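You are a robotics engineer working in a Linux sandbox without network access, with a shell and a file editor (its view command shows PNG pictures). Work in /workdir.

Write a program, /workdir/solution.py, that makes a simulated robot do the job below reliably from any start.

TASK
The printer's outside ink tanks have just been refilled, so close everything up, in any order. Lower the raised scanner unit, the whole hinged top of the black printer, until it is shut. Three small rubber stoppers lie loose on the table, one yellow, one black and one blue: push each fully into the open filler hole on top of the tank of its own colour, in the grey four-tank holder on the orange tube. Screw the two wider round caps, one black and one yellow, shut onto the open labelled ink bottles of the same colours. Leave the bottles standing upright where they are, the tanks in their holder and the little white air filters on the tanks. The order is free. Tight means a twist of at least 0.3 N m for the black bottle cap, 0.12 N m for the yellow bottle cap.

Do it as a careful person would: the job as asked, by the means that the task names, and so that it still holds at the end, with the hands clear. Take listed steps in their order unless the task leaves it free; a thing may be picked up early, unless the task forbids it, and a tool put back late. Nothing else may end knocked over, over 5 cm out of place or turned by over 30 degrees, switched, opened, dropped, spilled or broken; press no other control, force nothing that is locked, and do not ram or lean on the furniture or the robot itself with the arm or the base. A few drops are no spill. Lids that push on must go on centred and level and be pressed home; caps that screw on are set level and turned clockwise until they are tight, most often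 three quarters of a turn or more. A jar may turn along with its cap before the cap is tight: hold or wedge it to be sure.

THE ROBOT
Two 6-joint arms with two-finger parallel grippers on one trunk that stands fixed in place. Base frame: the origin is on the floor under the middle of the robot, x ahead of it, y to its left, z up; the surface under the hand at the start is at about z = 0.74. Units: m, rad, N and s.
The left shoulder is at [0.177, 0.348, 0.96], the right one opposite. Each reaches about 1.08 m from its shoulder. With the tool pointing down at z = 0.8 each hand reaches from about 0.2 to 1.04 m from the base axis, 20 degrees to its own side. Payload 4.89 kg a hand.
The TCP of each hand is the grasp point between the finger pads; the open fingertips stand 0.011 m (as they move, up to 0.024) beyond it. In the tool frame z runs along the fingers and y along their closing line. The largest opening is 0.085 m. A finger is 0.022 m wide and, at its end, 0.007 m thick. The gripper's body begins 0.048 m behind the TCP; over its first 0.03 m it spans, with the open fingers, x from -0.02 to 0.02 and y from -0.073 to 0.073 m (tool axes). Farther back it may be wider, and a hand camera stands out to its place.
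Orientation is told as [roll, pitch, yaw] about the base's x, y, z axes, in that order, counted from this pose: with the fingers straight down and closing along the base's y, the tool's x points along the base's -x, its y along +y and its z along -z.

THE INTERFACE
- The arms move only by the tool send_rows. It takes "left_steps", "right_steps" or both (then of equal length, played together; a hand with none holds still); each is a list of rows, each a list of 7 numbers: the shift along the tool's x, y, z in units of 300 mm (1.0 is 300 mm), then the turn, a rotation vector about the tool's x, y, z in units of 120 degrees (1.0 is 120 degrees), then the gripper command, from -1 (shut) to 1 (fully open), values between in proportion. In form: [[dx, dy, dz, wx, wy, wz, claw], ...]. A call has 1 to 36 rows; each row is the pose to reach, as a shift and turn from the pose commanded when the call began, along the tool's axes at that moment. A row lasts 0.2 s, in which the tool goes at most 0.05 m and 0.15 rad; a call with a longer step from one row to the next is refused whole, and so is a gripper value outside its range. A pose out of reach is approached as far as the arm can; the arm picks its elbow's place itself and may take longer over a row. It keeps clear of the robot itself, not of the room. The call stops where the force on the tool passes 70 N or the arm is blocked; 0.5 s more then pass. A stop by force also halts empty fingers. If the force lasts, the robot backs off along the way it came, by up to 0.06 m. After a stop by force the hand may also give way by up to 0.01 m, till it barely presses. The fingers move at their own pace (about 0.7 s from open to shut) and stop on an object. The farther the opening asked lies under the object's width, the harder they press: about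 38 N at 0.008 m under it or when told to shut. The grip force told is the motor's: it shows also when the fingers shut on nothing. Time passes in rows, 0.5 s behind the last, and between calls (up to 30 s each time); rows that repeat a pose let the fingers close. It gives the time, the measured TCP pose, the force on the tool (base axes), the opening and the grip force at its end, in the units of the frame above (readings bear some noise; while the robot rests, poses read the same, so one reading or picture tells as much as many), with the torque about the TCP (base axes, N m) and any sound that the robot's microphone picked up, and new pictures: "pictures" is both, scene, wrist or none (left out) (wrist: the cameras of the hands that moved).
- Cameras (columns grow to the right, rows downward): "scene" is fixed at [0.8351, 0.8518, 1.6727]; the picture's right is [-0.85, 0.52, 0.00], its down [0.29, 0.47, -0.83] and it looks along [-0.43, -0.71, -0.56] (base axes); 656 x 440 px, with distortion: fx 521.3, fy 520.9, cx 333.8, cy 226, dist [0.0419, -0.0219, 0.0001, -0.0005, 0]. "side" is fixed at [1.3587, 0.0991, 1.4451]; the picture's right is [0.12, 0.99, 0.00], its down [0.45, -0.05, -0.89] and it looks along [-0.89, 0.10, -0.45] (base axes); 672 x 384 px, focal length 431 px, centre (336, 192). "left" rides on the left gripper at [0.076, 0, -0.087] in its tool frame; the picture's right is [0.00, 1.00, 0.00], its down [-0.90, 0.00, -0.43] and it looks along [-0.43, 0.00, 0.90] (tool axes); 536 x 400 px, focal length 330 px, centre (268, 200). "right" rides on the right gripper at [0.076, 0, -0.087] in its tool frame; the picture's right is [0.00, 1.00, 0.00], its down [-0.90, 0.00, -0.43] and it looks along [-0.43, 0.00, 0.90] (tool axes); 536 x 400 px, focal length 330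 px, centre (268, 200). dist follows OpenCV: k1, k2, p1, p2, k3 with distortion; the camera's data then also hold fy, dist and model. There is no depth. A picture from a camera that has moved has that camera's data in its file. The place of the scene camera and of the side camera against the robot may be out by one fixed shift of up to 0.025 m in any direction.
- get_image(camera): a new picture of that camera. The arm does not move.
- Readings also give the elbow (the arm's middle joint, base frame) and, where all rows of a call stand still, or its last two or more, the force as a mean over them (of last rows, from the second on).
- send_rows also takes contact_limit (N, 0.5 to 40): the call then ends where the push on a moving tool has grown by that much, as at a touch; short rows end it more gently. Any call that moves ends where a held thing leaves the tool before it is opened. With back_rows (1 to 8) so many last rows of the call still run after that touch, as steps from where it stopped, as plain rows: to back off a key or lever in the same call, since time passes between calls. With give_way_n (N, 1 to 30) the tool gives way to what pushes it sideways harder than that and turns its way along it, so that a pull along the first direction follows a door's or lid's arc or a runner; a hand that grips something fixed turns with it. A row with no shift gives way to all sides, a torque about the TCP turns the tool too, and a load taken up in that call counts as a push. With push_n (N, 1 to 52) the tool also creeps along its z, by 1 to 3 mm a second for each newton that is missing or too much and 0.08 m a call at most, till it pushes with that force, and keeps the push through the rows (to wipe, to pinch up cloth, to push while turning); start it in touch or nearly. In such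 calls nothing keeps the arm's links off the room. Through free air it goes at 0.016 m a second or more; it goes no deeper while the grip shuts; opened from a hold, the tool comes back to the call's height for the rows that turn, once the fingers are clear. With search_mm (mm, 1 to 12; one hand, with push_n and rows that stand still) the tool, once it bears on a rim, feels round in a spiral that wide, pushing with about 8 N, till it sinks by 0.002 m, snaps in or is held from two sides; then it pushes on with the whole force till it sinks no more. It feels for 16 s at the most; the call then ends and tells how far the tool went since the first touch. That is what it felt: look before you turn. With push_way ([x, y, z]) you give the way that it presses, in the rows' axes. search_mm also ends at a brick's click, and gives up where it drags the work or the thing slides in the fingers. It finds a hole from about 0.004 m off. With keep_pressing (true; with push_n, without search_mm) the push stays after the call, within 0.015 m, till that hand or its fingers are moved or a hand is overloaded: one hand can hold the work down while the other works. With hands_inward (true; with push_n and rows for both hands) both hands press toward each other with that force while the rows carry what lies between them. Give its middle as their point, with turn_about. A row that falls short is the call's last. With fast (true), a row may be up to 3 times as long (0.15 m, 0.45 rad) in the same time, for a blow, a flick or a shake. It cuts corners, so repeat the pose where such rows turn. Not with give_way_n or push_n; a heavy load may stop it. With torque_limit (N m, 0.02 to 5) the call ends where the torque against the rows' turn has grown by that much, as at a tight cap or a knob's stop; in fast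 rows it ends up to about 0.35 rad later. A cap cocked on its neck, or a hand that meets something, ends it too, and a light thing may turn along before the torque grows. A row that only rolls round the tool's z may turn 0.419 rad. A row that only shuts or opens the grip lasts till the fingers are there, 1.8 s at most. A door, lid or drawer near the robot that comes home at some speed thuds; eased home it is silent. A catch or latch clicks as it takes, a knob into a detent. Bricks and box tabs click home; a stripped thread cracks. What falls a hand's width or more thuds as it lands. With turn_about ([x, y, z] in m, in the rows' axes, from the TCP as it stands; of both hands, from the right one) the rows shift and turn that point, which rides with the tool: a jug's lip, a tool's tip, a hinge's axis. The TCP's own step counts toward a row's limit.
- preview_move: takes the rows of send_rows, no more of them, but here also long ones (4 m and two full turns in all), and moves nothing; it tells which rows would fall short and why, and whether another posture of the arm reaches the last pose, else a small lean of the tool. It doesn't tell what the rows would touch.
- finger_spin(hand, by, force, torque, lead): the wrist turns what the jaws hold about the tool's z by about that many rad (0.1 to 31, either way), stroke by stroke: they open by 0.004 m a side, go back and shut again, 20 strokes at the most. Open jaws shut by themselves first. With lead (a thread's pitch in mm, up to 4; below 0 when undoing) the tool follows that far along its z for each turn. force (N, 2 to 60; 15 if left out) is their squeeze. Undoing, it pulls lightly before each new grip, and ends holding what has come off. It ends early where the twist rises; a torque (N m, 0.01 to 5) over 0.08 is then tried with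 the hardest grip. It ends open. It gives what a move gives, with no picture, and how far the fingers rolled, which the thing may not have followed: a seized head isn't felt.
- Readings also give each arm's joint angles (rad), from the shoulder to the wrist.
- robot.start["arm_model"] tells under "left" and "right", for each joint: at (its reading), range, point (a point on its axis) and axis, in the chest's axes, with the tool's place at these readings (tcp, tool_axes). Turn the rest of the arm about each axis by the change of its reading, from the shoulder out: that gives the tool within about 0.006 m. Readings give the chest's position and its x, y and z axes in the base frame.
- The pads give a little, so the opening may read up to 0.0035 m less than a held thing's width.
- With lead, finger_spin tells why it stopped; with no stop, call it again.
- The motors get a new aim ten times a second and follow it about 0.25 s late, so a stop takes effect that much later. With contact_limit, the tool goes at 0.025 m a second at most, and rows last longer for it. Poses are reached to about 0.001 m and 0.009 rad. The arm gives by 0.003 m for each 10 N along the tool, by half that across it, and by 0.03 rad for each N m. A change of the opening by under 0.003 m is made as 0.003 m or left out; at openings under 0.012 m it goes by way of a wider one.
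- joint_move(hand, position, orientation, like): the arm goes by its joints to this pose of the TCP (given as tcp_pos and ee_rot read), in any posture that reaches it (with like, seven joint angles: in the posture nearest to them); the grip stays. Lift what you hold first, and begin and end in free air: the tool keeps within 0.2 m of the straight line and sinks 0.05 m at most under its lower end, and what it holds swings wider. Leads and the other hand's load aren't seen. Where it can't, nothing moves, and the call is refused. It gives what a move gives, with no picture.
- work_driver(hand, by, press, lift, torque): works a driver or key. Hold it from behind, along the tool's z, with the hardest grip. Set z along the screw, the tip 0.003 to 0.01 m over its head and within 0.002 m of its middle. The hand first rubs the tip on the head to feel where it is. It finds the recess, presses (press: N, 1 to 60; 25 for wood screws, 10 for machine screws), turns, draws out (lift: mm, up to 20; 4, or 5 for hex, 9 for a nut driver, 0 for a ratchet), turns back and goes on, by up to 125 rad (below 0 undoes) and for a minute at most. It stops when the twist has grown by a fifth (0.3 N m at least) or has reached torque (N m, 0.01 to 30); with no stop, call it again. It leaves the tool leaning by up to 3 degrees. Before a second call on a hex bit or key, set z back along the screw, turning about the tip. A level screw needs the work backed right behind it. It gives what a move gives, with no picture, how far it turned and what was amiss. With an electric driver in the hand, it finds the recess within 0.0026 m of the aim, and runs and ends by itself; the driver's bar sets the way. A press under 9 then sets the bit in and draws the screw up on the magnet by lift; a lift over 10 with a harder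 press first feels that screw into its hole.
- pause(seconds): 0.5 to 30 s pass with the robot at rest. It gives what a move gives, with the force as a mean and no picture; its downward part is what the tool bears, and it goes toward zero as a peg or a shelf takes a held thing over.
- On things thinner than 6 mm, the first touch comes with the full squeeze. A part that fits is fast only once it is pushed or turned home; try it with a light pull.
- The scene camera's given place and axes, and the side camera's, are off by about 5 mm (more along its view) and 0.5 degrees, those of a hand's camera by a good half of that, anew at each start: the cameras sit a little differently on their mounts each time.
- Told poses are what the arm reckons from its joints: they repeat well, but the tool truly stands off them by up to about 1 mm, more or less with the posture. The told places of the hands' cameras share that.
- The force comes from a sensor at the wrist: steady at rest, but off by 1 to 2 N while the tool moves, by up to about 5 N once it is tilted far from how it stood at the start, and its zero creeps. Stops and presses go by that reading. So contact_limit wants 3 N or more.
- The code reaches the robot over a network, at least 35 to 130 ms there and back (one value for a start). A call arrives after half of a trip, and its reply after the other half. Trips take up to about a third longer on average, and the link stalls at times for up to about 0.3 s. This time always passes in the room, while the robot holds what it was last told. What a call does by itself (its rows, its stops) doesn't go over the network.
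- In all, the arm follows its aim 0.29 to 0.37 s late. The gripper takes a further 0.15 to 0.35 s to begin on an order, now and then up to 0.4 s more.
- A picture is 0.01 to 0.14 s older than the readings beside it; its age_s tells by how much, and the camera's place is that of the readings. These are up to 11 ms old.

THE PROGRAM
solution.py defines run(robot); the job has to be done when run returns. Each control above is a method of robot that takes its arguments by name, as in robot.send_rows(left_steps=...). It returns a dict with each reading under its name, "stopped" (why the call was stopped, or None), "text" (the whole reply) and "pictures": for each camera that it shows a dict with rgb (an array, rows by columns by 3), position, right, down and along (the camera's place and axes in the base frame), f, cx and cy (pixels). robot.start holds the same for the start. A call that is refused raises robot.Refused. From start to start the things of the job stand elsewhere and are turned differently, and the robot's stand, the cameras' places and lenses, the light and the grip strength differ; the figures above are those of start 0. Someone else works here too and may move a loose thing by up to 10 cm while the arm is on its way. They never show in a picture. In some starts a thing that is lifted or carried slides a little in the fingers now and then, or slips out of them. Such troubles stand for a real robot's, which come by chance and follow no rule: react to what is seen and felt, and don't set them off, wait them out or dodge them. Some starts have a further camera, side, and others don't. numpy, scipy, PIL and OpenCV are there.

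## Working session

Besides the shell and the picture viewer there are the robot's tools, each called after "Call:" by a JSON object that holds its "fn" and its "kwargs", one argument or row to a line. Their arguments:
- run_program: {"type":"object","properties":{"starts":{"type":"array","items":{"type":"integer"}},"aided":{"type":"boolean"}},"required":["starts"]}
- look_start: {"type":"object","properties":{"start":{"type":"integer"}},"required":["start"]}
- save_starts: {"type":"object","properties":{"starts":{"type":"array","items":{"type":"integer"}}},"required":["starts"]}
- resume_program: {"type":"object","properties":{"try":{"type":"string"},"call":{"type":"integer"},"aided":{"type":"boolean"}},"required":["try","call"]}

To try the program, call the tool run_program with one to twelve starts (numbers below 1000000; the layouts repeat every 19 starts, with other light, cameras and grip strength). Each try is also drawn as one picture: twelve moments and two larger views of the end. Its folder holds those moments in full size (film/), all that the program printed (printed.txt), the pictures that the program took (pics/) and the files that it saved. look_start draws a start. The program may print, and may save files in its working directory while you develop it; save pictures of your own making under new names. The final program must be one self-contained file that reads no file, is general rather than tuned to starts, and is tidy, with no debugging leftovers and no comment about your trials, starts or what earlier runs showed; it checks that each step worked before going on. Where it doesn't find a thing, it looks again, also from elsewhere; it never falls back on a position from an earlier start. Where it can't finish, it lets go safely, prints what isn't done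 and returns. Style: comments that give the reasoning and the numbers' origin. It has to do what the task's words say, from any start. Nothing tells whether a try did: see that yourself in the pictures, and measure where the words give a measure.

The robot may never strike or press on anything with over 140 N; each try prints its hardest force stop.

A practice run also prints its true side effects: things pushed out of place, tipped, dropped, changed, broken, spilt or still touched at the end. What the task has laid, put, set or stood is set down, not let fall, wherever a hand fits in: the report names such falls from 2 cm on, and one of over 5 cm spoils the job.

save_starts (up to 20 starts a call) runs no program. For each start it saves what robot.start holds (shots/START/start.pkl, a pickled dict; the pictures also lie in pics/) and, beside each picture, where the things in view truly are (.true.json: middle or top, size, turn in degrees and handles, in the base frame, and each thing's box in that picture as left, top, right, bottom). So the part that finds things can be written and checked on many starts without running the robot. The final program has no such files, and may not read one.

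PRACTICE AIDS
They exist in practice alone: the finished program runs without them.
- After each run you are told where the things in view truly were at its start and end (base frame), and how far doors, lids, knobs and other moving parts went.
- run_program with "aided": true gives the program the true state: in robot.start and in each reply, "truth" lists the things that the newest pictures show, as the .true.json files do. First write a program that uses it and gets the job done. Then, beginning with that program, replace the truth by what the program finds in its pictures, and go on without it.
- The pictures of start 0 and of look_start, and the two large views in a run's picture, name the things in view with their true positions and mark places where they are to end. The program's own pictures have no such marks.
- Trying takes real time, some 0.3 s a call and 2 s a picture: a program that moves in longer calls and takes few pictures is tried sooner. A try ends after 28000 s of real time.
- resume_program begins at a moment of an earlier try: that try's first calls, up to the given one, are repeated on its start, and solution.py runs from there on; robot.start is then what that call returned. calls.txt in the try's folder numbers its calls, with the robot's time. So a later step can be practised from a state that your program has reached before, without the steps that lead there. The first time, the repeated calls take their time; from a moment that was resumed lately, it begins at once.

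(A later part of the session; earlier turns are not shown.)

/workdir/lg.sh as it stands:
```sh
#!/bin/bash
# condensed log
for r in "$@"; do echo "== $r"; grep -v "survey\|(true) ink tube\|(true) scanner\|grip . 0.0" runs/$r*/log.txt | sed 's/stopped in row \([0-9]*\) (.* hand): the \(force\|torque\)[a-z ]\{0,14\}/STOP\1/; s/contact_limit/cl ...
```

```bash
cd /workdir && cat src/10_body.py src/30_desk.py
```

```text
import collections
import itertools

import cv2
import numpy as np
from scipy import ndimage
from scipy.optimize import least_squares, minimize
from scipy.spatial.transform import Rotation

HANDS = ('left', 'right')
UP = np.array([0.0, 0.0, 1.0])
DOWN = np.diag([-1.0, 1.0, -1.0])   # the tool's axes (columns) at roll = pitch = yaw = 0


def turn(vector):
    """Rotation matrix (or matrices) of a rotation vector."""
    return Rotation.from_rotvec(vector).as_matrix()


def turn_of(matrix):
    """Rotation vector of a rotation matrix (or of several)."""
    return Rotation.from_matrix(matrix).as_rotvec()


def heading(angle):
    """The level unit vector at this angle from the base's x."""
    return np.array([np.cos(angle), np.sin(angle), 0.0])


def tool_axes(yaw, lean=0.0):
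    """Fingers down, closing along a level line; a positive lean swings the fingertips
    about that line toward heading(yaw), which takes the camera under the gripper."""
    return turn(yaw * UP) @ turn([0.0, -lean, 0.0]) @ DOWN


def at(place, z):
    """The point at height z over a place on the table."""
    return np.array([place[0], place[1], z])


def gripper_balls(opening):
    """The gripper as balls (x, y, z, radius) in the tool frame."""
    half = opening / 2
    tip = 0.024 - 0.013 * np.clip((opening - 0.034) / 0.051, 0, 1) ** 1.3
    balls = []
    for side in (-1, 1):
        for x in (-0.007, 0.007):
            balls += [(x, side * (half + 0.004), tip - back, 0.004) for back in (0.004, 0.011)]
            balls += [(x * 0.7, side * (half + 0.0065), tip - back, 0.0065) for back in (0.02, 0.03, 0.04)]
        for x in (-0.009, 0.009):
            for k in np.linspace(0, 1, 5):
                balls.append((x, side * ((half + 0.016) * (1 - k) + 0.057 * k), (tip - 0.052) * (1 - k) - 0.075 * k, 0.012))
        balls += [(0.0, side * 0.02, -0.07, 0.022), (-0.041, side * 0.009, -0.099, 0.017)]
        balls += [(x, side * 0.007, -0.099, 0.02) for x in (0.072, 0.088)]
    balls += [(0.0, 0.0, -0.07, 0.022), (0.05, 0.0, -0.11, 0.02)]
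    balls += [(0.0, 0.0, z, 0.039) for z in (-0.11, -0.13, -0.15)]
    return np.array(balls)


class Chain:
    """One arm's kinematics, from robot.start["arm_model"]; every method takes many postures at once."""
    USED = [0, 1, 3, 4, 5, 6]   # the third of the seven readings is no joint on this arm

    def __init__(self, start, hand):
        model = start['arm_model'][hand]
        chest, axes = np.array(start['chest position']), np.array(start['chest axes'])
        self.zero = np.array(model['at'])[self.USED]
        self.limits = np.array(model['range'])[self.USED]
        self.points = chest + np.array(model['point'])[self.USED] @ axes
        self.axes = np.array(model['axis'])[self.USED] @ axes
        self.axes /= np.linalg.norm(self.axes, axis=1, keepdims=True)
        self.tcp = chest + np.array(model['tcp']) @ axes
        self.tool = Rotation.from_matrix((np.array(model['tool_axes']) @ axes).T).as_matrix()
        self.roll_sign = np.sign(self.axes[5] @ self.tool[:, 2])   # the arms are mirror images

    def forward(self, q):
        """TCP, tool axes, joint points and joint axes."""
        q = np.atleast_2d(q)
        rot, shift = np.tile(np.eye(3), (len(q), 1, 1)), np.zeros((len(q), 3))
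        points, axes = [], []
        for i in range(6):
            points.append(rot @ self.points[i] + shift)
            axes.append(rot @ self.axes[i])
            rot = rot @ turn(np.outer(q[:, i] - self.zero[i], self.axes[i]))
            shift = points[-1] - rot @ self.points[i]
        return rot @ self.tcp + shift, rot @ self.tool, np.stack(points, 1), np.stack(axes, 1)

    def inverse(self, places, tools):
        """Joint angles for these poses with the elbow up and the wrist unflipped, as the arm starts,
        and for each the room that is left to the nearest limit (rad, below 0: out of reach)."""
        places, tools = np.reshape(places, (-1, 3)), np.reshape(tools, (-1, 3, 3))
        n = max(len(places), len(tools))
        places, tools = np.broadcast_to(places, (n, 3)), np.broadcast_to(tools, (n, 3, 3))
        # Newton's method, begun with the arm half stretched toward the place and the tool's roll about right.
        q = np.tile([0.0, 0.1, 1.7, 1.8, np.pi / 2, 0.0], (n, 1))
        way = places - self.points[0]
        q[:, 0] = np.arctan2(way[:, 1], way[:, 0]) * self.axes[0, 2]
        _, rot, _, axes = self.forward(q)
        q[:, 5] = np.sum(turn_of(tools @ rot.transpose(0, 2, 1)) * axes[:, 5], 1)
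        for _ in range(40):
            tcp, rot, points, axes = self.forward(q)
            miss = np.c_[places - tcp, 0.3 * turn_of(tools @ rot.transpose(0, 2, 1))]
            if np.abs(miss).max() < 1e-4:
                break
            jac = np.concatenate([np.cross(axes, tcp[:, None] - points), 0.3 * axes], 2)
            step = np.linalg.solve(jac @ jac.transpose(0, 2, 1) + 1e-4 * np.eye(6), jac @ miss[..., None])[..., 0]
            q += step * np.minimum(1, 0.4 / (np.abs(step).max(1, keepdims=True) + 1e-9))
        q[:, 5] = (q[:, 5] + np.pi) % (2 * np.pi) - np.pi
        room = np.minimum(q - self.limits[:, 0], self.limits[:, 1] - q).min(1)
        # A straight elbow or wrist is a limit too, as the arm cannot follow rows there, and so is a
        # wrist folded so far that the camera nears the forearm.
        room = np.min([room, q[:, 2] - 0.25, q[:, 4] - 0.25, 2.58 - q[:, 4]], 0)
        return q, np.where(np.abs(miss).max(1) < 1e-3, room, -1.0)

    def balls(self, q, opening):
        """The arm and its gripper as balls: middles (postures, balls, 3) and radii. The first 8 are the
        upper arm; from the 22nd on they are wrist and gripper."""
        tcp, rot, p, _ = self.forward(q)
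        side = p[:, 1] - p[:, 0]
        elbow = p[:, 2] + 0.95 * side
        tubes = [(p[:, 1], elbow, 0.06, 8), (elbow, p[:, 2], 0.06, 3), (p[:, 2], p[:, 3], 0.045, 10),
                 (p[:, 3] - 0.15 * side, p[:, 4], 0.045, 4), (1.2 * p[:, 4] - 0.2 * p[:, 5], p[:, 5], 0.045, 4),
                 (p[:, 5] - 0.02 * rot[:, :, 2], tcp - 0.17 * rot[:, :, 2], 0.045, 4)]
        middles = [a + (b - a) * k for a, b, _, n in tubes for k in np.linspace(0, 1, n)]
        radii = [r for _, _, r, n in tubes for _ in range(n)]
        hand = gripper_balls(opening)
        hand_middles = tcp[:, None] + hand[:, :3] @ rot.transpose(0, 2, 1)
        return np.concatenate([np.stack(middles, 1), hand_middles], 1), np.r_[radii, hand[:, 3]]


def gap_to_posts(middles, radii, posts):
    """Least gap of each posture's balls to upright cylinders (x, y, radius, top)."""
    gap = np.full(len(middles), np.inf)
    for x, y, radius, top in posts:
        out = np.hypot(middles[..., 0] - x, middles[..., 1] - y) - radius
        over = middles[..., 2] - top
        away = np.hypot(np.maximum(out, 0), np.maximum(over, 0)) + np.minimum(np.maximum(out, over), 0)
        gap = np.minimum(gap, (away - radii).min(1))
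    return gap


def gap_between(middles, radii, others, other_radii):
    """Least gap of each posture's balls to one set of other balls."""
    square = (middles ** 2).sum(2)[..., None] + (others ** 2).sum(1) - 2 * middles @ others.T
    return (np.sqrt(np.maximum(square, 0)) - radii[:, None] - other_radii).min((1, 2))


# A plan for two hands at a bottle: the least gap that it leaves, the holding hand's TCP and tool axes,
# the yaw at which the turning hand begins each stroke, and where that hand waits.
Hold = collections.namedtuple('Hold', 'score gap place tool yaw wait')


class Desk:
    """What has been found on the desk, and moves that keep clear of it."""
    # Each thing as upright cylinders (radius, height), a millimetre or two over its size.
    POSTS = {'bottle': [(0.022, 0.095), (0.014, 0.128)], 'tank': [(0.027, 0.099)],
             'cap': [(0.013, 0.017)], 'stopper': [(0.010, 0.017)]}

    def __init__(self, arms):
        self.arms = arms
        self.places = {}      # name -> (x, y)
        self.rough = set()    # the names that were seen from afar only, which is up to 8 mm off
        self.holder = None    # the middle of the tank holder
        self.holder_turn = 0.0
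        self.bare = np.zeros((0, 2))   # spots where there is nothing but table

    def other(self, arm):
        return self.arms[1 - self.arms.index(arm)]

    def posts(self, without=()):
        return [(*place, radius + 0.008 * (name in self.rough), TABLE + height)
                for name, place in self.places.items() if name not in without
                for radius, height in self.POSTS[name.split()[1]]]

    def gaps(self, arm, poses, opening, without=(), floor=True, other=None):
        """For each pose the least gap of arm and gripper to anything, or -1 if it is out of reach.
        `other` stands in for the other arm's present balls."""
        q, room = arm.chain.inverse([pose[0] for pose in poses], [pose[1] for pose in poses])
        middles, radii = arm.chain.balls(q, opening)
        x, z = middles[..., 0], middles[..., 2]
        others, other_radii = other or self.other(arm).balls()
        gaps = [gap_to_posts(middles, radii, self.posts(without)), gap_between(middles, radii, others, other_radii)]
        # The robot keeps clear of itself with margins of its own, and falls short of poses inside them:
        # 2.5 cm round each link (the balls over 4 cm), and 1 cm to the plate that it stands on.
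        room[gap_between(middles, radii + 0.025 * (radii > 0.04), others, other_radii + 0.025 * (other_radii > 0.04)) < 0] = -1
        room[(np.linalg.norm(middles[:, 21:, None] - middles[:, None, :8], axis=3) - radii[21:, None] - radii[:8]).min((1, 2)) < 0.045] = -1
        room[(np.maximum(x - 0.17, z - 0.80) - radii).min(1) < 0.01] = -1
        for posture in arm.refused:
            room[np.abs(q - posture).max(1) < 0.1] = -1
        if self.holder is not None:
            # Monitor, printer and spray bottle stand behind the work, up to 0.46 m high. The hands stay
            # in front of them, above them, or within a camera's swing of the tanks and their tube.
            aside = middles[..., 1] - self.holder[1]
            from_tanks = np.hypot(x - self.holder[0], aside - np.clip(aside, 0, 0.25))
            gaps.append((np.max([self.holder[0] + 0.07 - x, z - TABLE - 0.47, 0.135 - from_tanks], 0) - radii).min(1))
        if floor:
            gaps.append((z - radii).min(1) - TABLE)
        return np.where(room > 0.03, np.min(gaps, 0), -1.0)

    def room_above(self, arm, poses, opening, without):
        """For each pose the least gap on the way straight down to it."""
        return np.min([self.gaps(arm, [(place + rise * UP, tool) for place, tool in poses], opening, without, floor=False)
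                       for rise in (0, 0.02, 0.045, 0.075, 0.11, 0.15)], 0)

    def in_sight(self, eye, target, without=(), margin=0.009):
        """Whether no bottle or tank stands between a camera and a point, or just beside that line."""
        ray = target + np.outer(np.linspace(0, 1, 40), eye - target)
        return gap_to_posts(ray[None], np.full(40, margin), [post for post in self.posts(without) if post[3] > TABLE + 0.05])[0] > 0

    def travel(self, arm, place, tool, opening=None, without=()):
        """Go to a pose, directly or over the lowest height that clears everything."""
        start, end = (arm.aim_place, arm.aim_tool), (np.asarray(place, float), tool)
        width = max(arm.opening, opening or 0)
        ends = self.gaps(arm, [start, end], width, without)
        if ends[1] < 0:
            raise Trouble(f'the {arm.hand} hand cannot get to {np.round(place, 3)}')
        wanted = min(0.02, ends[1] - 0.001, max(ends[0], 0.0) - 0.001)
        best = (-np.inf, None)
        for height in (None, 0.17, 0.24, 0.32, 0.42, 0.52):
            if height is None:
                poses = arm.sweep(start, end)
            else:
                rise, drop = [(at(p, max(p[2], TABLE + height)), t) for p, t in (start, end)]
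                poses = arm.line(*rise) + arm.sweep(rise, drop) + arm.line(*end, start=drop)
            halves = [((a[0] + b[0]) / 2, b[1]) for a, b in zip(poses, poses[1:])]
            gap = self.gaps(arm, poses + halves, width, without).min()
            if gap > best[0]:
                best = (gap, poses)
            if gap >= wanted:
                break
        if best[0] < min(wanted, 0.004):
            raise Trouble(f'the {arm.hand} hand has no free way to {np.round(place, 3)}')
        # The last pose is held for a row, so that a picture taken next finds the arm at rest.
        stopped = arm.follow(best[1] + best[1][-1:], opening)
        if stopped or np.linalg.norm(arm.place - end[0]) > 0.015:
            arm.refused.append(arm.chain.inverse(*end)[0][0])
            raise Trouble(f'the {arm.hand} hand did not get to {np.round(place, 3)}: {stopped}')

    def park(self, arm):
        """Take an arm high up to its own side, clear of all the work."""
        if np.linalg.norm(arm.place - arm.home) > 0.02:
            self.travel(arm, arm.home, tool_axes(0), WIDE)

    def free_spots(self):
        """Bare spots, best first: a gripper's half width from the tall things, and between the two arms."""
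        room = np.full(len(self.bare), 0.1)
        for x, y, radius, top in self.posts():
            room = np.minimum(room, (np.linalg.norm(self.bare - (x, y), axis=1) - radius) * (1 if top > TABLE + 0.05 else 2.5))
        return self.bare[np.argsort(0.1 * np.linalg.norm(self.bare - (0.42, 0), axis=1) - room)]

    def choose_hold(self, holder, name):
        """How this hand best holds a bottle from the side while the other turns its cap from above."""
        screwer, place = self.other(holder), self.places[name]
        over = at(place, TABLE + CAP_GRIP + CAP_RISE)
        options = [(yaw, lean) for yaw in np.radians(np.arange(-110, 111, 10)) for lean in (1.02, 1.10)]
        tools = [tool_axes(*option) for option in options]
        # The TCP stays 6 mm short of the bottle's axis, which leaves the palm more room at the shoulder.
        poses = [(at(place, TABLE + BOTTLE_GRIP) - 0.006 * tool[:, 2], tool) for tool in tools]
        # While the holding hand comes in, the other waits at home or, if its shoulder is in the way
        # there, high over the bottle.
        parked = holder.balls_at([(holder.home, tool_axes(0))], WIDE)
        waits, ways = [screwer.home, at(place, TABLE + 0.5)], []
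        for wait in waits:
            waiting = screwer.balls_at([(wait, tool_axes(0))], WIDE)
            ways.append(np.min([self.gaps(holder, [(p - back * heading(yaw) + rise * UP, t) for (p, t), (yaw, _) in zip(poses, options)],
                                          BOTTLE_OPEN, [name], other=waiting)
                                for back, rise in ((0.025, 0.006), (0.05, 0.012), (0.05, 0.06), (0.05, 0.12))], 0))
            if self.gaps(screwer, [(wait, tool_axes(0))], WIDE, other=parked)[0] < 0.01:
                ways[-1][:] = -1
        way = np.max(ways, 0)
        # The desk is known to be bare only on the robot's side of the bottle, so the arm is to stay there.
        middles, radii = holder.chain.balls(holder.chain.inverse([p for p, _ in poses], tools)[0], 0)
        beyond = np.where((radii > 0.04) & (middles[..., 2] < TABLE + 0.35), middles[..., 0] + radii, 0).max(1) - place[0]
        holds = []
        for middle in np.radians([0, -30, 30, -60, 60]):
            strokes = [(over, tool_axes(middle + k * STROKE / 2)) for k in np.linspace(-1, 1, 7)]
            looks = [(at(place, TABLE + 0.24), tool) for _, tool in strokes]
            own = self.gaps(screwer, strokes + looks, CAP_OPEN, [name], other=parked).min()
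            gaps = np.minimum(np.minimum(way, own), self.gaps(holder, poses, 0.05, [name], other=screwer.balls_at(strokes, CAP_OPEN)))
            scores = gaps + 0.05 * np.minimum(way, 0.04) - 0.08 * np.maximum(beyond + 0.02, 0) - 0.001 * abs(middle)
            i = np.argmax(scores)
            holds.append(Hold(scores[i], gaps[i], *poses[i], middle + STROKE / 2, waits[int(ways[1][i] > ways[0][i] + 0.001)]))
        return max(holds, key=lambda hold: hold.score)
```

```bash
cd /workdir && cat src/40_view.py src/50_find.py; cat dev/hook.py dev/xhead.py dev/vis.py
```

```text
class View:
    """A hand camera's picture, with the pose of the tool that it rode on."""

    def __init__(self, picture, place, tool, opening, mount):
        self.f, self.centre = picture['f'], np.array([picture['cx'], picture['cy']])
        self.tool = tool
        self.told = np.array(picture['position']), np.array([picture[k] for k in ('right', 'down', 'along')]).T
        self.remount(mount)
        # The table is the pale grey that fills most of the picture: it sets the white balance.
        rgb = np.asarray(picture['rgb'], np.float32) + 1
        light = rgb.mean(2)
        pale = (np.ptp(rgb, axis=2) < 0.35 * light) & (light >= np.percentile(light, 50))
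        grey = np.median(rgb[pale], 0) if pale.sum() > 500 else np.full(3, light.mean())
        self.rgb = (rgb / grey).astype(np.float32)
        self.tints = {}
        # 1 where the picture shows the room, 0 where the hand's own fingers may be.
        self.clear = np.ones(rgb.shape[:2], np.float32)
        for *middle, radius in gripper_balls(opening):
            if middle[2] > -0.06:
                point = place + tool @ middle
                u, v = self.project(point)
                cv2.circle(self.clear, (int(u), int(v)), int((radius + 0.005) / self.pixel_size(point)), 0, -1)

    def remount(self, mount):
        """Apply the camera's mounting error: a shift and a small turn, both in the tool frame."""
        self.position = self.told[0] + self.tool @ mount[:3]
        self.axes = turn(self.tool @ mount[3:]) @ self.told[1]

    def project(self, points):
        local = (np.asarray(points) - self.position) @ self.axes
        return self.centre + self.f * local[..., :2] / np.maximum(local[..., 2:], 1e-3)

    def on_level(self, pixels, z):
        """Where the rays through these pixels meet the level plane at height z."""
        pixels = np.asarray(pixels, float)
        rays = np.concatenate([(pixels - self.centre) / self.f, np.ones_like(pixels[..., :1])], -1) @ self.axes.T
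        return self.position + rays * ((z - self.position[2]) / rays[..., 2:])

    def pixel_size(self, point):
        return float((point - self.position) @ self.axes[:, 2]) / self.f

    def sample(self, image, points):
        """The image's values at a grid of points in the room."""
        pixels = self.project(points).astype(np.float32)
        return cv2.remap(image, pixels[..., 0], pixels[..., 1], cv2.INTER_LINEAR)

    def tint(self, colour):
        """How strongly each pixel has this colour: about 0 on the table, 0.5 to 1 on a thing."""
        if colour not in self.tints:
            light = cv2.GaussianBlur(self.rgb.mean(2), (0, 0), 1.5)
            # Closing wipes out everything narrower than a bottle and leaves the table's own shading.
            width = int(np.clip(0.055 * self.f / max(self.position[2] - TABLE - 0.06, 0.1), 31, 121)) | 1
            ground = cv2.blur(cv2.morphologyEx(light, cv2.MORPH_CLOSE, np.ones((width, width))), (9, 9))
            r, g, b = np.moveaxis(self.rgb / np.maximum(ground, 0.25)[..., None], 2, 0)
            total = 0.5 + (r + g + b) / 6
            most, least = np.maximum(np.maximum(r, g), b), np.minimum(np.minimum(r, g), b)
            self.tints = {'cyan': (b - r) / total,
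                          'magenta': (r - g - np.maximum(g - b, 0)) / total,
                          'yellow': (np.minimum(r, g) - b - 0.5 * np.maximum(r - g, 0)) / total,
                          'black': 1 - most - 0.5 * (most - least),
                          'any': 1 - least,
                          'pale': ((light > 0.33) & (most - least < 0.35 * most)).astype(np.float32)}
        return self.tints[colour]


def level_grid(middle, half, step, z):
    """Points on a level plane round a middle; rows run along x, columns along y."""
    xs, ys = (m + np.arange(-round(h / step), round(h / step) + 1) * step for m, h in zip(middle, np.broadcast_to(half, 2)))
    return np.dstack([*np.meshgrid(xs, ys, indexing='ij'), np.full((len(xs), len(ys)), z)])


def circle(radius, z, count=24):
    angles = np.arange(count) * 2 * np.pi / count
    return np.c_[radius * np.cos(angles), radius * np.sin(angles), np.full(count, z)]


# The loose things as convex parts, each a set of corners; the origin is under their middle, and a
# stopper's tab stands on its +x side.
SHAPES = {
    'stopper': [np.r_[circle(0.0070, 0), circle(0.0075, 0.006)], np.r_[circle(0.009, 0.006), circle(0.009, 0.0085)],
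                np.array([(TAB_OFFSET + x, y, z) for x in (-0.0015, 0.0015) for y in (-0.004, 0.004) for z in (0.0085, 0.017)])],
    'cap': [np.r_[circle(0.012, 0), circle(0.012, 0.016)]],
}
COMPASS = circle(1, 0, 32)[:, :2]
HALF_UP = TABLE + 0.008   # the height of a loose thing's middle


def blobs(view, colour):
    """The small things of this colour that lie free on the table: (place, outline in pixels)."""
    tint = cv2.GaussianBlur(view.tint(colour), (0, 0), 0.7)
    images = (tint, cv2.GaussianBlur(view.tint('any'), (0, 0), 0.7), view.clear, view.rgb.mean(2))
    found = []
    # Shadows tint the table too, so several thresholds are tried.
    for level in ((0.35, 0.5, 0.62, 0.72) if colour == 'black' else (0.17, 0.3, 0.45)):
        for contour in cv2.findContours((tint > level).astype(np.uint8), cv2.RETR_LIST, cv2.CHAIN_APPROX_NONE)[0]:
            if len(contour) < 12 or cv2.contourArea(contour, oriented=True) > 0:   # a speck or a hole
                continue
            points = contour[:, 0].astype(float)
            middle = view.on_level(points.mean(0), HALF_UP)
            if view.pixel_size(middle) <= 0:
                continue
            widths = np.ptp(view.on_level(points, HALF_UP)[:, :2] @ COMPASS.T, axis=0)
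            if not (0.008 < widths.min() < 0.03 and widths.max() < 0.045):
                continue
            # Each point is then moved to where the thing gives way to the table fastest, which a soft
            # shadow does not shift.
            points = ndimage.gaussian_filter1d(points, 1.5, axis=0, mode='wrap')
            along = np.roll(points, -1, 0) - np.roll(points, 1, 0)
            normals = along[:, ::-1] * [-1, 1] / (np.linalg.norm(along, axis=1, keepdims=True) + 1e-9)
            steps = np.arange(-4, 5.1, 0.25)
            across = (points[:, None] + normals[:, None] * steps[:, None]).astype(np.float32)
            hue, solid, seen, bright = (cv2.remap(image, across[..., 0], across[..., 1], cv2.INTER_CUBIC) for image in images)
            fall = np.maximum(solid[:, :-6] - solid[:, 6:], 1e-3)
            points += normals * ((fall ** 4 * steps[3:-3]).sum(1) / (fall ** 4).sum(1))[:, None]
            sharpness = np.sqrt(fall.max(1)).mean() ** 2
            on_table = (hue[:, -1] < 0.5 * np.median(hue[:, 4])) & (bright[:, -1] > 0.3) & (seen[:, -1] > 0.5)
            if on_table.mean() > 0.75 and sharpness > 0.12:
                found.append((sharpness, view.on_level((points.min(0) + points.max(0)) / 2, HALF_UP)[:2], points))
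    kept = []
    for _, place, points in sorted(found, key=lambda blob: -blob[0]):
        if all(np.linalg.norm(place - other) > 0.012 for other, _ in kept):
            kept.append((place, points))
    return kept


def outline_near(view, colour, place, within):
    """The outline of the thing of this colour that lies nearest to a place, or None."""
    near = [(np.linalg.norm(seen - place), outline) for seen, outline in blobs(view, colour)]
    distance, outline = min(near, key=lambda pair: pair[0], default=(np.inf, None))
    return outline if distance < within else None


def outline_misses(view, outline, shape, place, rotation):
    """How far (m) each point of an outline lies outside the silhouette of a shape in this pose."""
    reach = outline @ COMPASS.T
    misses = [(reach - (view.project(place + part @ rotation.T) @ COMPASS.T).max(0)).max(1) for part in shape]
    return np.min(misses, 0) * view.pixel_size(place)


def loose_things(views, colour, desk):
    """The stoppers and caps of a colour in these views, the best seen first: (sightings, kind, place).
    A blob in line with a bottle or tank is taken for a part of that."""
    sightings = [(place, np.ptp(view.on_level(outline, HALF_UP)[:, :2] @ COMPASS.T, axis=0).min())
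                 for view in views for place, outline in blobs(view, colour)
                 if desk.in_sight(view.position, at(place, HALF_UP), margin=0)]
    things = []
    while sightings:
        # Two cameras can disagree by 14 mm; the stoppers are 18 mm wide and the caps 24.
        group = [s for s in sightings if np.linalg.norm(s[0] - sightings[0][0]) < 0.014]
        sightings = [s for s in sightings if np.linalg.norm(s[0] - sightings[0][0]) >= 0.014]
        width = np.median([s[1] for s in group])
        if 0.0125 < width < 0.028:
            things.append((len(group), 'stopper' if width < 0.02 else 'cap', np.mean([s[0] for s in group], 0)))
    return sorted(things, key=lambda thing: -thing[0])


def ring_means(view, colour, grid, outer, inner=-1):
    """For each grid point the mean tint between two radii round it; nan where the view hides most of that."""
    step = grid[1, 0, 0] - grid[0, 0, 0]
    span = np.arange(-int(outer / step), int(outer / step) + 1) * step
    radii = np.hypot(*np.meshgrid(span, span))
    kernel = ((radii <= outer) & (radii > inner)).astype(np.float32)
    seen = view.sample(view.clear, grid)
    total, share = (cv2.filter2D(image, -1, kernel / kernel.sum())
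                    for image in (seen * view.sample(np.clip(view.tint(colour), 0, 1), grid), seen))
    return np.where(share > 0.7, total / np.maximum(share, 0.1), np.nan)


def over_views(maps):
    """The mean of maps that have gaps, with half a vote for 0, so that one view alone counts for less."""
    return np.nansum(maps, 0) / (np.isfinite(maps).sum(0) + 0.5)


def edge_votes(view, grid, radius, squareness=2.0, angle=0.0):
    """For each grid point, how well the picture's edges run along a level outline round it (1 at best).
    Only their direction counts, since the clear plastic makes them faint and their contrast changes sides.
    The outline is a circle or, with a squareness over 2, a rounded square."""
    step, size = grid[1, 0, 0] - grid[0, 0, 0], len(grid)
    pad = int(1.3 * radius / step) + 8
    wide = level_grid(grid[..., :2].mean((0, 1)), (size // 2 + pad) * step, step, grid[0, 0, 2])
    image = cv2.GaussianBlur(np.sqrt(view.sample(view.rgb, wide)), (0, 0), 0.0005 / step)
    slope = (np.gradient(image, axis=0) + 1j * np.gradient(image, axis=1)) * 0.001 / step
    # Squaring doubles the angle, so opposite slopes agree; 0.03 per mm is about the pictures' grain.
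    field = (slope ** 2).sum(2) / ((np.abs(slope) ** 2).sum(2) + 0.03 ** 2) * view.sample(view.clear, wide)
    ways = circle(1, 0, 72)[:, :2]
    rim = ways * radius / (np.abs(ways) ** squareness).sum(1, keepdims=True) ** (1 / squareness)
    rim, normals = (p @ [1, 1j] * np.exp(1j * angle) for p in (rim, np.sign(rim) * np.abs(rim) ** (squareness - 1)))
    votes = np.zeros((size, size))
    for point, normal in zip(rim / step, normals / np.abs(normals)):
        i, j = pad + round(point.real), pad + round(point.imag)
        votes += (field[i:i + size, j:j + size] / normal ** 2).real
    return votes / len(rim)


def best_of(grid, votes):
    """The highest vote, and its place as the middle of the top of its peak."""
    peak = np.unravel_index(votes.argmax(), votes.shape)
    weights = np.maximum(votes - 0.9 * votes[peak], 0) * (np.linalg.norm(grid - grid[peak], axis=2) < 0.002) + 1e-12
    return votes[peak], np.tensordot(weights, grid[..., :2], 2) / weights.sum()


def tank_corner(colour, angle):
    """The way from the holder's middle to a tank's, when the holder is turned by this angle."""
    return turn(angle * UP)[:2, :2] @ TANK_CORNERS[colour] * TANK_SPACING / 2


def find_holder(views):
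    """Where all four inks stand in their square: (score, the holder's middle, its turn)."""
    grid = level_grid((0.55, 0), (0.35, 0.7), 0.002, TABLE + TANK_INK)
    maps = {colour: over_views([ring_means(view, colour, grid, 0.012) for view in views]) for colour in TANK_CORNERS}
    best = (0, None, 0)
    for angle in np.radians(np.arange(-180, 180, 6)):
        product = 1
        for colour, inks in maps.items():
            shift = tank_corner(colour, angle) / 0.002
            product = product * cv2.warpAffine(inks, np.c_[np.eye(2), -shift[::-1]], grid.shape[1::-1])
        i = np.unravel_index(product.argmax(), product.shape)
        if product[i] > best[0]:
            best = (product[i], grid[i][:2], angle)
    return best[0] ** 0.25, best[1], best[2]


def find_hole(views, colour, near, angle, within):
    """A tank's filler hole from close views: (score, place). Three outlines vote: the hole's rim,
    the filter's disc, which stands toward the holder's middle, and the tank's shoulder."""
    inward = -tank_corner(colour, angle) * 0.0106 / (TANK_SPACING / 2)
    outlines = ((0.4, 0, 0.080, 0.0076, 2.6), (0.35, inward, 0.088, 0.0058, 2.0), (0.25, 0, 0.070, 0.0196, 2.6))
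    votes = sum(weight * edge_votes(view, level_grid(near + shift, within, 0.0003, TABLE + height), radius, squareness, angle)
                for view in views for weight, shift, height, radius, squareness in outlines)
    return best_of(level_grid(near, within, 0.0003, 0), votes / len(views))


def find_neck(views, near, within, step=0.0003, capped=False):
    """A bottle's axis by the coloured ring at the foot of its clear neck, and by its cap's top if that
    is on: (score, place)."""
    outlines = ((0.4, 0.1065, 0.0118), (0.6, 0.128, 0.012)) if capped else ((0.7, 0.1065, 0.0118), (0.3, 0.1065, 0.009))
    votes = sum(weight * edge_votes(view, level_grid(near, within, step, TABLE + height), radius)
                for view in views for weight, height, radius in outlines)
    return best_of(level_grid(near, within, step, 0), votes / len(views))


def bottle_places(views, colour):
    """Likely places of a bottle, best first: a round ink surface with a neck over it and pale table all around."""
    grid = level_grid((0.5, 0), (0.35, 0.7), 0.002, TABLE + BOTTLE_INK)
    ink = over_views([ring_means(view, colour, grid, 0.017) for view in views])
    around = over_views([ring_means(view, 'pale', grid, 0.055, 0.03) for view in views])
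    score = ink * np.clip(around / 0.55, 0, 1) ** 2
    found = []
    for i, j in np.argwhere((score == ndimage.maximum_filter(score, 21)) & (score > 0.3)):
        place = grid[i, j, :2]
        # Each view looks for the neck by itself, since they differ by more than the ring is thick.
        necks = [max(find_neck([view], place, 0.012, 0.001, capped)[0] for capped in (False, True)) for view in views
                 if view.sample(view.clear, level_grid(place, 0.012, 0.004, TABLE + 0.1065)).min() > 0.5]
        if necks and np.mean(necks) > 0.3:
            found.append((score[i, j] * np.mean(necks), place))
    return [place for _, place in sorted(found, key=lambda pair: -pair[0])]


def bare_spots(views):
    """Places in front of the robot with nothing but pale table for 3 cm around."""
    grid = level_grid((0.42, 0), (0.16, 0.3), 0.002, TABLE)
    pale = np.fmax.reduce([ring_means(view, 'pale', grid, 0.03) for view in views])
    return grid[::5, ::5, :2][pale[::5, ::5] > 0.97]


def white_words(view):
    """Pixel middles and widths of the small white patches that lie level on a dark ground."""
    light = cv2.morphologyEx(view.rgb.min(2), cv2.MORPH_CLOSE, np.ones((1, 5)))   # joins the letters
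    light = cv2.morphologyEx(light, cv2.MORPH_OPEN, np.ones((3, 9)))              # drops glints on edges
    ground = cv2.morphologyEx(light, cv2.MORPH_OPEN, np.ones((13, 13)))
    peak = cv2.dilate(light, np.ones((9, 21)))
    mask = (light > (ground + peak) / 2) & (peak > 2 * ground + 0.2 * np.percentile(light, 99))
    _, _, boxes, middles = cv2.connectedComponentsWithStats(mask.astype(np.uint8))
    return [(middle, width) for (_, _, width, height, _), middle in zip(boxes[1:], middles[1:]) if 2.5 * height < width < 60]


def find_name_plate(views):
    """Where two views agree on the maker's name on the raised scanner unit's front, or None."""
    found = []
    for a, b in itertools.combinations(views, 2):
        for (pixel_a, width_a), (pixel_b, width_b) in itertools.product(white_words(a), white_words(b)):
            rays = [view.on_level(pixel, 0.0) - view.position for view, pixel in ((a, pixel_a), (b, pixel_b))]
            reach = np.linalg.lstsq(np.c_[rays[0], -rays[1]], b.position - a.position, rcond=None)[0]
            on_a, on_b = a.position + reach[0] * rays[0], b.position + reach[1] * rays[1]
            widths = np.array([width_a * a.pixel_size(on_a), width_b * b.pixel_size(on_b)])
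            error = max(np.linalg.norm(on_a - on_b), np.abs(widths - NAME_WIDTH).max())
            if error < 0.007 and 0.22 < on_a[2] - TABLE < 0.42:
                found.append((error, (on_a + on_b) / 2))
    return min(found, key=lambda pair: pair[0], default=(0, None))[1]


class Camera:
    """A hand's camera. It sits a few millimetres off its told place, which is too much for these small
    parts, so it learns how it sits from each loose thing that it sees from several sides."""

    def __init__(self, arm):
        self.arm = arm
        self.mount = np.zeros(6)
        self.certainty = np.diag([1 / 0.003] * 3 + [1 / 0.006] * 3)   # from the errors that the interface names
        self.trained = False

    def look(self):
        arm = self.arm
        return View(arm.robot.get_image(camera=arm.hand)['pictures'][arm.hand], arm.place, arm.tool, arm.opening, self.mount)

    def fit(self, sightings, kind, place, angle=None):
        """Fit a thing standing on the table to its outlines: (mean miss, place, angle of its tab).
        Without a given angle the mount is fitted too, and kept if the outlines agree."""
        def outlines(x):
            point = at(x[6:8], TABLE)
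            for view, outline in sightings:
                view.remount(x[:6])
                # The last unknown is how many pixels the blur adds to an outline.
                yield outline_misses(view, outline, SHAPES[kind], point, turn(x[8] * UP)) - x[9] * view.pixel_size(point)

        def misses(x):
            # Each outline, whatever its length, tells the place to about 0.4 mm. Where a hard shadow has
            # joined it, it is far off, so large misses count with their logarithm only (Cauchy's loss).
            return np.concatenate([np.sign(part) * np.sqrt(np.log1p((part / 0.0004) ** 2) * 2 / len(part)) for part in outlines(x)]
                                  + [self.certainty @ (x[:6] - self.mount), [x[9] / 0.5, x[8] / 100]])

        x = np.r_[self.mount, place, angle or 0, 0]
        scale = np.array([1e-3] * 8 + [0.1, 0.1])
        if angle is not None:
            x[6:8] = least_squares(lambda p: misses(np.r_[x[:6], p, x[8:]]), place, x_scale=1e-3).x
        else:
            angles = np.radians(np.arange(-180, 180, 10))
            for round_ in range(3):
                if round_:
                    x[8] = angles[np.argmin([(misses(np.r_[x[:8], a, x[9]]) ** 2).sum() for a in angles])]
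                result = least_squares(misses, x, x_scale=scale, max_nfev=12)
                x = result.x
        miss = np.median([np.percentile(np.abs(part), 60) for part in outlines(x)])
        if angle is None and miss < 0.0009:
            spread = np.linalg.inv(result.jac.T @ result.jac)[:6, :6]
            self.mount, self.certainty = x[:6], np.linalg.cholesky(np.linalg.inv(spread)).T
            self.trained = True
        return miss, x[6:8], x[8]


import pickle, traceback, time, sys
np.set_printoptions(precision=4,suppress=True,linewidth=220)
TN={'cyan stopper':'cyan tank stopper','yellow stopper':'yellow tank stopper','black stopper':'black tank stopper','black cap':'black bottle cap','yellow cap':'yellow bottle cap',
 'black bottle':'black ink bottle','yellow bottle':'yellow ink bottle','cyan tank':'cyan ink tank','yellow tank':'yellow ink tank','black tank':'black ink tank','magenta tank':'magenta ink tank'}
class G: T={}; n=0; calls=0; job=None; log=open('log.txt','w'); views=[]
def P(*a): print('%6.1f #%d'%(G.job.left.readings['clock'],G.calls),*a,file=G.log,flush=True)
def mm(v): return (np.asarray(v)*1000).round(1).tolist()
def err(name):
    t=G.T.get(TN[name]); p=G.job.desk.places.get(name)
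    return (name,None if p is None else p.round(4).tolist(),'err',mm(p-t['centre'][:2]) if t and p is not None else '')
def wrap(owner,name,after,before=None):
    f=owner[name] if isinstance(owner,dict) else getattr(owner,name)
    def g(*a,**k):
        if before: before(*a,**k)
        r=f(*a,**k)
        if after: after(r,*a,**k)
        return r
    if isinstance(owner,dict): owner[name]=g
    else: setattr(owner,name,g)
def setjob(r,s,robot):
    G.job=s
    for t in robot.start.get('truth',[]): G.T[t['name']]=t
    def pic(o,camera):
        G.calls+=1
        for t in o.get('truth',[]):
            old=G.T.get(t['name'])
            if old and 'filter' not in t['name'] and np.linalg.norm(np.subtract(old['centre'],t['centre']))>0.004: P('   (true)',t['name'],t['centre'],'tilt',t.get('tilt'),t.get('foot_top_z'))
            G.T[t['name']]=t
        a=s.arms[HANDS.index(camera)]; G.n+=1
        pickle.dump(dict(pic={k:(cv2.imencode('.png',v)[1] if k=='rgb' else v) for k,v in o['pictures'][camera].items()},st={k:v for k,v in a.readings.items() if k not in('pictures','arm_model')},truth=o.get('truth'),mount=s.cameras[a].mount),open('x_%03d.pkl'%G.calls,'wb'))
        for arm,(name,*_) in s.loads.items():
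            t=[t for t in o.get('truth',[]) if t['name']==TN[name]]
            if t: P('   in hand',name,mm(arm.tool.T@(t[0]['centre']-arm.place)),'tilt',t[0].get('tilt'))
    wrap(robot,'get_image',pic)
    def sent(o,**k): G.calls+=1
    wrap(robot,'send_rows',sent)
wrap(Job,'__init__',setjob)
wrap(Job,'survey',lambda r,s:P('survey',{n:(err(n)[3] or err(n)[1]) for n in s.desk.places if 'tank' not in n or 'cyan' in n},round(s.desk.holder_turn,3)))
wrap(Job,'map_desk',lambda r,s,v:r or P('doubt',len(v),sorted(s.desk.places)))
wrap(Job,'measure_loose',lambda r,s,a,n:P('measured',a.hand,*err(n),'tab %.0f'%np.degrees(r),'mount',mm(s.cameras[a].mount)))
wrap(Job,'measure_tanks',lambda r,s:P('tanks',[err(n)[3] or err(n)[1] for n in TANKS],'turn %.3f'%s.desk.holder_turn,G.holes[-4:]))
wrap(Job,'measure_bottle',lambda r,s,a,n:P('bottle',a.hand,*err(n)))
wrap(Camera,'fit',lambda r,s,si,k,p,a=None:P('  fit',len(si),'miss %.2f'%(r[0]*1000),'shift',mm(r[1]-p)))
G.holes=[]
def hole(r,v,c,near,*a):
    G.holes.append(round(float(r[0]),2))
    if len(v)==1: P('  hole %.2f'%r[0],mm(r[1]-near))
wrap(globals(),'find_hole',hole)
wrap(globals(),'find_neck',lambda r,v,near,w,step=0,capped=0:step or P('  neck',len(v),'%.2f'%r[0],mm(r[1]-near)))
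wrap(globals(),'find_name_plate',lambda r,v:P('  plate',r))
for n in ('plug','cap','shut_scanner','move_aside','set_down','recover','tighten','pick'): wrap(Job,n,None,lambda s,*a,n=n:P(n.upper(),*[getattr(x,'hand',x) for x in a if isinstance(x,(str,Arm))]))
def followed(r,a,poses,opening=None,**k):
    heard=[l for l in a.readings['text'].split('\n') if 'heard' in l]
    for l in a.readings['text'].split('\n'):
        if 'out of reach' in l: P('   SHORT',l)
    if k or r or heard: P('    ',a.hand[0],k,a.place,'yaw %.2f'%a.read('ee_rot')[2],'F',a.force,'Tz',a.torque[2],'op',a.opening,(r or '')[:52],*heard)
    elif sys._getframe(3).f_code.co_name=='screw' and len(poses)>3 and a.opening<0.03: P('       yaw %.2f Tz %.2f'%(a.read('ee_rot')[2],a.torque[2]),a.force)
wrap(Arm,'follow',followed)
wrap(Arm,'grip',lambda r,a,o:P('     grip',a.hand[0],o,'->',r,a.place,a.force))
def trouble(s,*a): P('TROUBLE',*a)
Trouble.__init__=trouble
_run=run
def run(robot):
    t=time.time()
    try: _run(robot)
    except Exception: traceback.print_exc(file=G.log); G.log.flush(); print(traceback.format_exc()[-600:])
    P('end; real %.0f s, cpu %.0f s, %d pictures'%(time.time()-t,time.process_time(),G.n))
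import pickle
np.set_printoptions(precision=4,suppress=True,linewidth=220)
def setup(robot,k):
    st=pickle.load(open(f'/workdir/shots/{k}/start.pkl','rb'))
    for n in ('arm_model',): robot.start.setdefault(n,st[n])
    return Job(robot)
def true(robot,arm,name,cam=None):
    o=robot.get_image(camera=cam or arm.hand); t=[t for t in o['truth'] if t['name']==name]
    if not t: return None
    t=t[0]; return np.array(t['centre']),(arm.tool.T@(t['centre']-arm.place)*1000).round(1),t.get('tilt'),t.get('turn')
import sys,pickle,time,types,glob; sys.path.insert(0,'/workdir/dev')
for f in sorted(glob.glob('/workdir/src/*.py')): exec(open(f).read())
np.set_printoptions(precision=4,suppress=True,linewidth=200)
RUNS=[1,4,6,8,9,12,13,16,17,18]
import functools
@functools.cache
def meta(k): return pickle.load(open(f'/workdir/runs/010_start{k}/meta.pkl','rb'))
def mkview(d,mount=np.zeros(6)):
    st=d['st']; p=d['pic']
    h=min(HANDS,key=lambda h:np.linalg.norm(np.array(st[h+'_tcp_pos'])-p['position']))
    return View(p,np.array(st[h+'_tcp_pos']),Rotation.from_euler('xyz',st[h+'_ee_rot']).as_matrix()@DOWN,st[h+'_opening'],mount)
def view(k,t,mount=np.zeros(6)): return mkview(pickle.load(open(f'/workdir/runs/010_start{k}/x_{t}.pkl','rb')),mount)
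def show(v): return (np.clip(v.rgb[:,:,::-1]*0.65,0,1)*255).astype(np.uint8)
def load(run,n):
    d=pickle.load(open(f'/workdir/runs/{run}/x_%03d.pkl'%n,'rb')); d['pic']['rgb']=cv2.imdecode(d['pic']['rgb'],1); return d
def lview(run,n): d=load(run,n); return mkview(d,d['mount'])
```

```bash
cd /workdir && ls runs | tail -12; ./lg.sh 023_start21 | head -90
```

```text
018_start0
019_start0
020_start0
021_start19
021_start22
022_start19
023_start19
023_start20
023_start21
023_start23
023_start24
023_start25
== 023_start21
 14.1 #10 PLUG cyan
 37.6 #24 fit 6 miss 0.23 shift [2.3, -1.8]
 37.6 #24 measured left cyan stopper [0.3801, -0.1004] err [0.1, -0.4] tab -48 mount [-4.1, -1.6, 0.3, 1.5, -2.7, 0.5]
 44.0 #30 tanks [[-0.2, -0.9], [-0.6, 0.8], [-0.9, -1.2], [-1.4, 0.7]] turn 0.002 [0.56, 0.54, 0.63, 0.52]
 44.0 #30 PICK left cyan stopper
 46.3 #32 fit 1 miss 0.33 shift [0.3, -0.5]
 49.0 #34 l {'cl': 7} [ 0.3827 -0.1038 0.776 ] yaw 0.73 F [ 0.1 -0.2 1.3] Tz 0.0 op 0.0161 
 50.2 #35 grip l 0 -> 0.0037 [ 0.3827 -0.1038 0.7763] [0.1 0.3 1.7]
 53.5 #38 (true) cyan tank stopper [0.602, -0.102, 0.892] tilt 4 [0.883, 0.901]
 53.5 #38 in hand cyan stopper [-0.1, 5.5, 28.0] tilt 4
 53.5 #38 hole 0.70 [-0.3, 1.1]
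 57.8 #42 l {'cl': 8} [ 0.6062 -0.1063 0.8529] yaw 0.79 F [0.4 0.6 1.9] Tz 0.01 op 0.0039 STOP1heard: snap
 59.2 #43 l {'cl': 22} [ 0.606 -0.1072 0.8528] yaw 0.79 F [0.1 0.6 3.9] Tz 0.01 op 0.0039 STOP1
 62.7 #46 grip l 0 -> 0.0 [ 0.6061 -0.1066 0.87 ] [ 0.4 -0.1 0.6]
 64.2 #47 l {'cl': 25} [ 0.6071 -0.1078 0.8569] yaw 0.79 F [-1.2 0.6 17.2] Tz 0.01 op 0.0 
 65.2 #48 PLUG black
 67.3 #50 (true) cyan tank stopper [0.602, -0.103, 0.825] tilt 0 [0.816, 0.833]
 75.5 #54 fit 3 miss 0.25 shift [2.5, -1.5]
 75.5 #54 measured left black stopper [0.4403, -0.1604] err [0.3, -0.4] tab -144 mount [-4.2, -1.6, 0.4, 1.4, -2.5, -0.0]
 81.6 #60 tanks [[-0.2, -0.7], [-0.1, 0.9], [-1.5, -1.0], [-1.1, 0.4]] turn -0.018 [0.63, 0.58, 0.51, 0.54]
 81.6 #60 PICK left black stopper
 86.3 #62 fit 1 miss 0.35 shift [-0.3, -0.3]
 89.0 #64 l {'cl': 7} [ 0.4367 -0.1627 0.7757] yaw -0.94 F [-0.1 0.2 0.8] Tz 0.01 op 0.0156 
 90.5 #65 grip l 0 -> 0.0037 [ 0.4367 -0.1627 0.7758] [0. 0.1 1.1]
 93.3 #68 (true) black tank stopper [0.558, -0.103, 0.893] tilt 2 [0.884, 0.902]
 93.3 #68 in hand black stopper [-0.1, 4.2, 27.1] tilt 2
 93.3 #68 hole 0.74 [-0.0, -0.7]
 97.7 #72 l {'cl': 8} [ 0.5546 -0.1057 0.8518] yaw -0.81 F [0.6 1.1 0.9] Tz 0.01 op 0.0039 STOP1heard: snap
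 98.8 #73 l {'cl': 22} [ 0.5548 -0.1064 0.8514] yaw -0.81 F [-1.5 1.7 20.5] Tz 0.02 op 0.0039 
 106.6 #76 grip l 0 -> 0.0039 [ 0.5542 -0.1046 0.8617] [ 0.3 0.1 -0.3]
 108.2 #77 l {'cl': 25} [ 0.5544 -0.1067 0.8501] yaw -0.80 F [-2.9 -1. 20. ] Tz 0.02 op 0.0039 
 109.2 #78 TROUBLE the black stopper is not in its tank
 109.2 #78 RECOVER
 113.1 #81 (true) black tank stopper [0.556, -0.103, 0.827] tilt 9 [0.817, 0.837]
 113.1 #81 (true) black ink tank [0.549, -0.102, 0.785] tilt 9 [0.743, 0.827]
 122.1 #88 doubt 4 ['black bottle', 'black cap', 'black tank', 'cyan tank', 'magenta tank', 'yellow bottle', 'yellow cap', 'yellow stopper', 'yellow tank']
 138.3 #98 doubt 8 ['black bottle', 'black cap', 'black tank', 'cyan tank', 'magenta tank', 'yellow bottle', 'yellow cap', 'yellow stopper', 'yellow tank']
 156.4 #108 PLUG yellow
 175.8 #116 fit 3 miss 0.37 shift [0.4, -0.9]
 175.8 #116 measured left yellow stopper [0.42, -0.0304] err [0.0, -0.4] tab 130 mount [-4.2, -1.6, 0.2, 1.5, -2.3, -0.1]
 182.2 #122 tanks [[7.8, -2.3], [0.1, 1.1], [-0.5, -1.2], [-0.4, 0.5]] turn -0.017 [0.46, 0.59, 0.48, 0.53]
 188.8 #128 neck 3 0.73 [0.0, -1.3]
 188.8 #128 bottle left yellow bottle [0.426, 0.0307] err [0.0, -0.3]
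 188.8 #128 MOVE_ASIDE yellow stopper left
 188.8 #128 PICK left yellow stopper
 194.9 #130 fit 1 miss 0.42 shift [0.0, -0.4]
 197.7 #132 l {'cl': 7} [ 0.4201 -0.0301 0.7675] yaw -1.04 F [0.3 0.8 0.7] Tz 0.02 op 0.0299 
 199.2 #133 grip l 0 -> 0.0163 [ 0.4201 -0.0302 0.7675] [0.4 0.7 0.6]
 200.6 #134 SET_DOWN left
 206.3 #137 l {'cl': 6} [ 0.4014 -0.0905 0.7665] yaw 0.01 F [0.2 0.4 1.9] Tz 0.01 op 0.0163 STOP1
 211.6 #141 (true) yellow tank stopper [0.401, -0.09, 0.748] tilt 0 [0.74, 0.757]
 219.9 #145 fit 3 miss 0.26 shift [1.4, -0.2]
 219.9 #145 measured left yellow stopper [0.4014, -0.0902] err [0.4, -0.2] tab -172 mount [-4.1, -1.6, 0.1, 1.4, -2.3, -0.3]
 225.9 #151 tanks [[7.5, -2.2], [0.4, 1.1], [-0.7, -1.5], [-0.7, 0.3]] turn -0.022 [0.48, 0.57, 0.51, 0.55]
 225.9 #151 PICK left yellow stopper
 228.2 #153 fit 1 miss 0.36 shift [0.0, 0.0]
 230.9 #155 l {'cl': 7} [ 0.3976 -0.0911 0.7762] yaw 1.70 F [0.7 0.4 0.7] Tz 0.02 op 0.0161 
 232.1 #156 grip l 0 -> 0.0037 [ 0.3977 -0.0911 0.7771] [0.3 0.8 3.3]
 235.8 #159 (true) yellow tank stopper [0.558, -0.057, 0.892] tilt 2 [0.883, 0.901]
 235.8 #159 in hand yellow stopper [0.4, -4.1, 28.7] tilt 2
 235.8 #159 hole 0.64 [0.7, -0.6]
 240.1 #163 l {'cl': 8} [ 0.5555 -0.0541 0.8536] yaw 0.76 F [0.5 0.4 1.6] Tz 0.0 op 0.0039 STOP1heard: snap
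 241.4 #164 l {'cl': 22} [ 0.5562 -0.0537 0.8535] yaw 0.76 F [-0.4 -0.6 3.8] Tz 0.0 op 0.0039 STOP1
 244.7 #167 grip l 0 -> 0.0 [ 0.5552 -0.0537 0.8705] [0.2 0.7 0.5]
 246.2 #168 l {'cl': 25} [ 0.5557 -0.0543 0.8572] yaw 0.76 F [-1.8 2.2 19.2] Tz 0.03 op 0.0 
 247.2 #169 CAP black
 256.8 #172 (true) yellow tank stopper [0.56, -0.057, 0.825] tilt 0 [0.816, 0.833]
 261.1 #176 fit 3 miss 0.15 shift [0.5, 1.6]
 261.1 #176 measured right black cap [0.3803, -0.2787] err [0.3, 1.3] tab 10 mount [1.1, 1.8, -0.4, -1.6, 1.1, -0.5]
 267.4 #182 neck 3 0.65 [-1.8, 4.4]
 267.4 #182 bottle right black bottle [0.4402, -0.4496] err [0.2, 1.4]
 267.4 #182 PICK right black cap
 271.4 #184 fit 1 miss 0.28 shift [0.5, -0.4]
 274.1 #186 r {'cl': 7} [ 0.3803 -0.2789 0.7659] yaw -0.00 F [ 0.6 -0.3 0.3] Tz 0.02 op 0.0363 
 275.5 #187 grip r 0 -> 0.0237 [ 0.3802 -0.2789 0.7658] [ 0.7 -0.3 0.4]
 279.2 #190 (true) black bottle cap [0.46, -0.428, 0.902] tilt 0 [0.894, 0.91]
 279.2 #190 in hand black cap [0.3, -0.4, 17.7] tilt 0
 279.2 #190 neck 1 0.67 [0.3, 0.3]
 283.2 #194 r {'cl': 5} [ 0.4374 -0.447 0.8889] yaw 0.85 F [1. 0.1 1.2] Tz -0.02 op 0.0237 STOP1
 286.3 #197 r {'cl': 5} [ 0.4403 -0.4499 0.8795] yaw 0.85 F [ 0.8 -0.9 0.9] Tz -0.01 op 0.0237 STOP1
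 288.4 #199 TIGHTEN right black
 299.5 #202 l {'cl': 8} [ 0.4372 -0.4461 0.8053] yaw -0.87 F [-1.9 0.5 2.3] Tz 0.13 op 0.0699 
 302.8 #204 grip l 0 -> 0.0416 [ 0.4372 -0.446 0.8054] [-1.9 0.2 2.3]
 306.9 #206 r {'cl': 8} [ 0.4405 -0.45 0.8764] yaw 0.85 F [ 0.4 -0.4 0.2] Tz 0.0 op 0.0363 
 308.3 #207 grip r 0 -> 0.0237 [ 0.4407 -0.4502 0.8766] [ 1.4 -1.2 0.8]
 309.7 #208 yaw 0.85 Tz 0.00 [ 1.4 -1.4 1. ]
 319.3 #209 r {'tl': 0.06, 'push_n': 6} [ 0.4406 -0.4504 0.8754] yaw -0.85 F [ 1.7 -2. 5.2] Tz 0.0 op 0.0237 
 320.7 #210 yaw -0.85 Tz 0.01 [ 1.5 -1.4 5. ]
 326.8 #213 grip r 0 -> 0.0232 [ 0.4403 -0.4503 0.8732] [ 2.2 -2.2 0.5]
```

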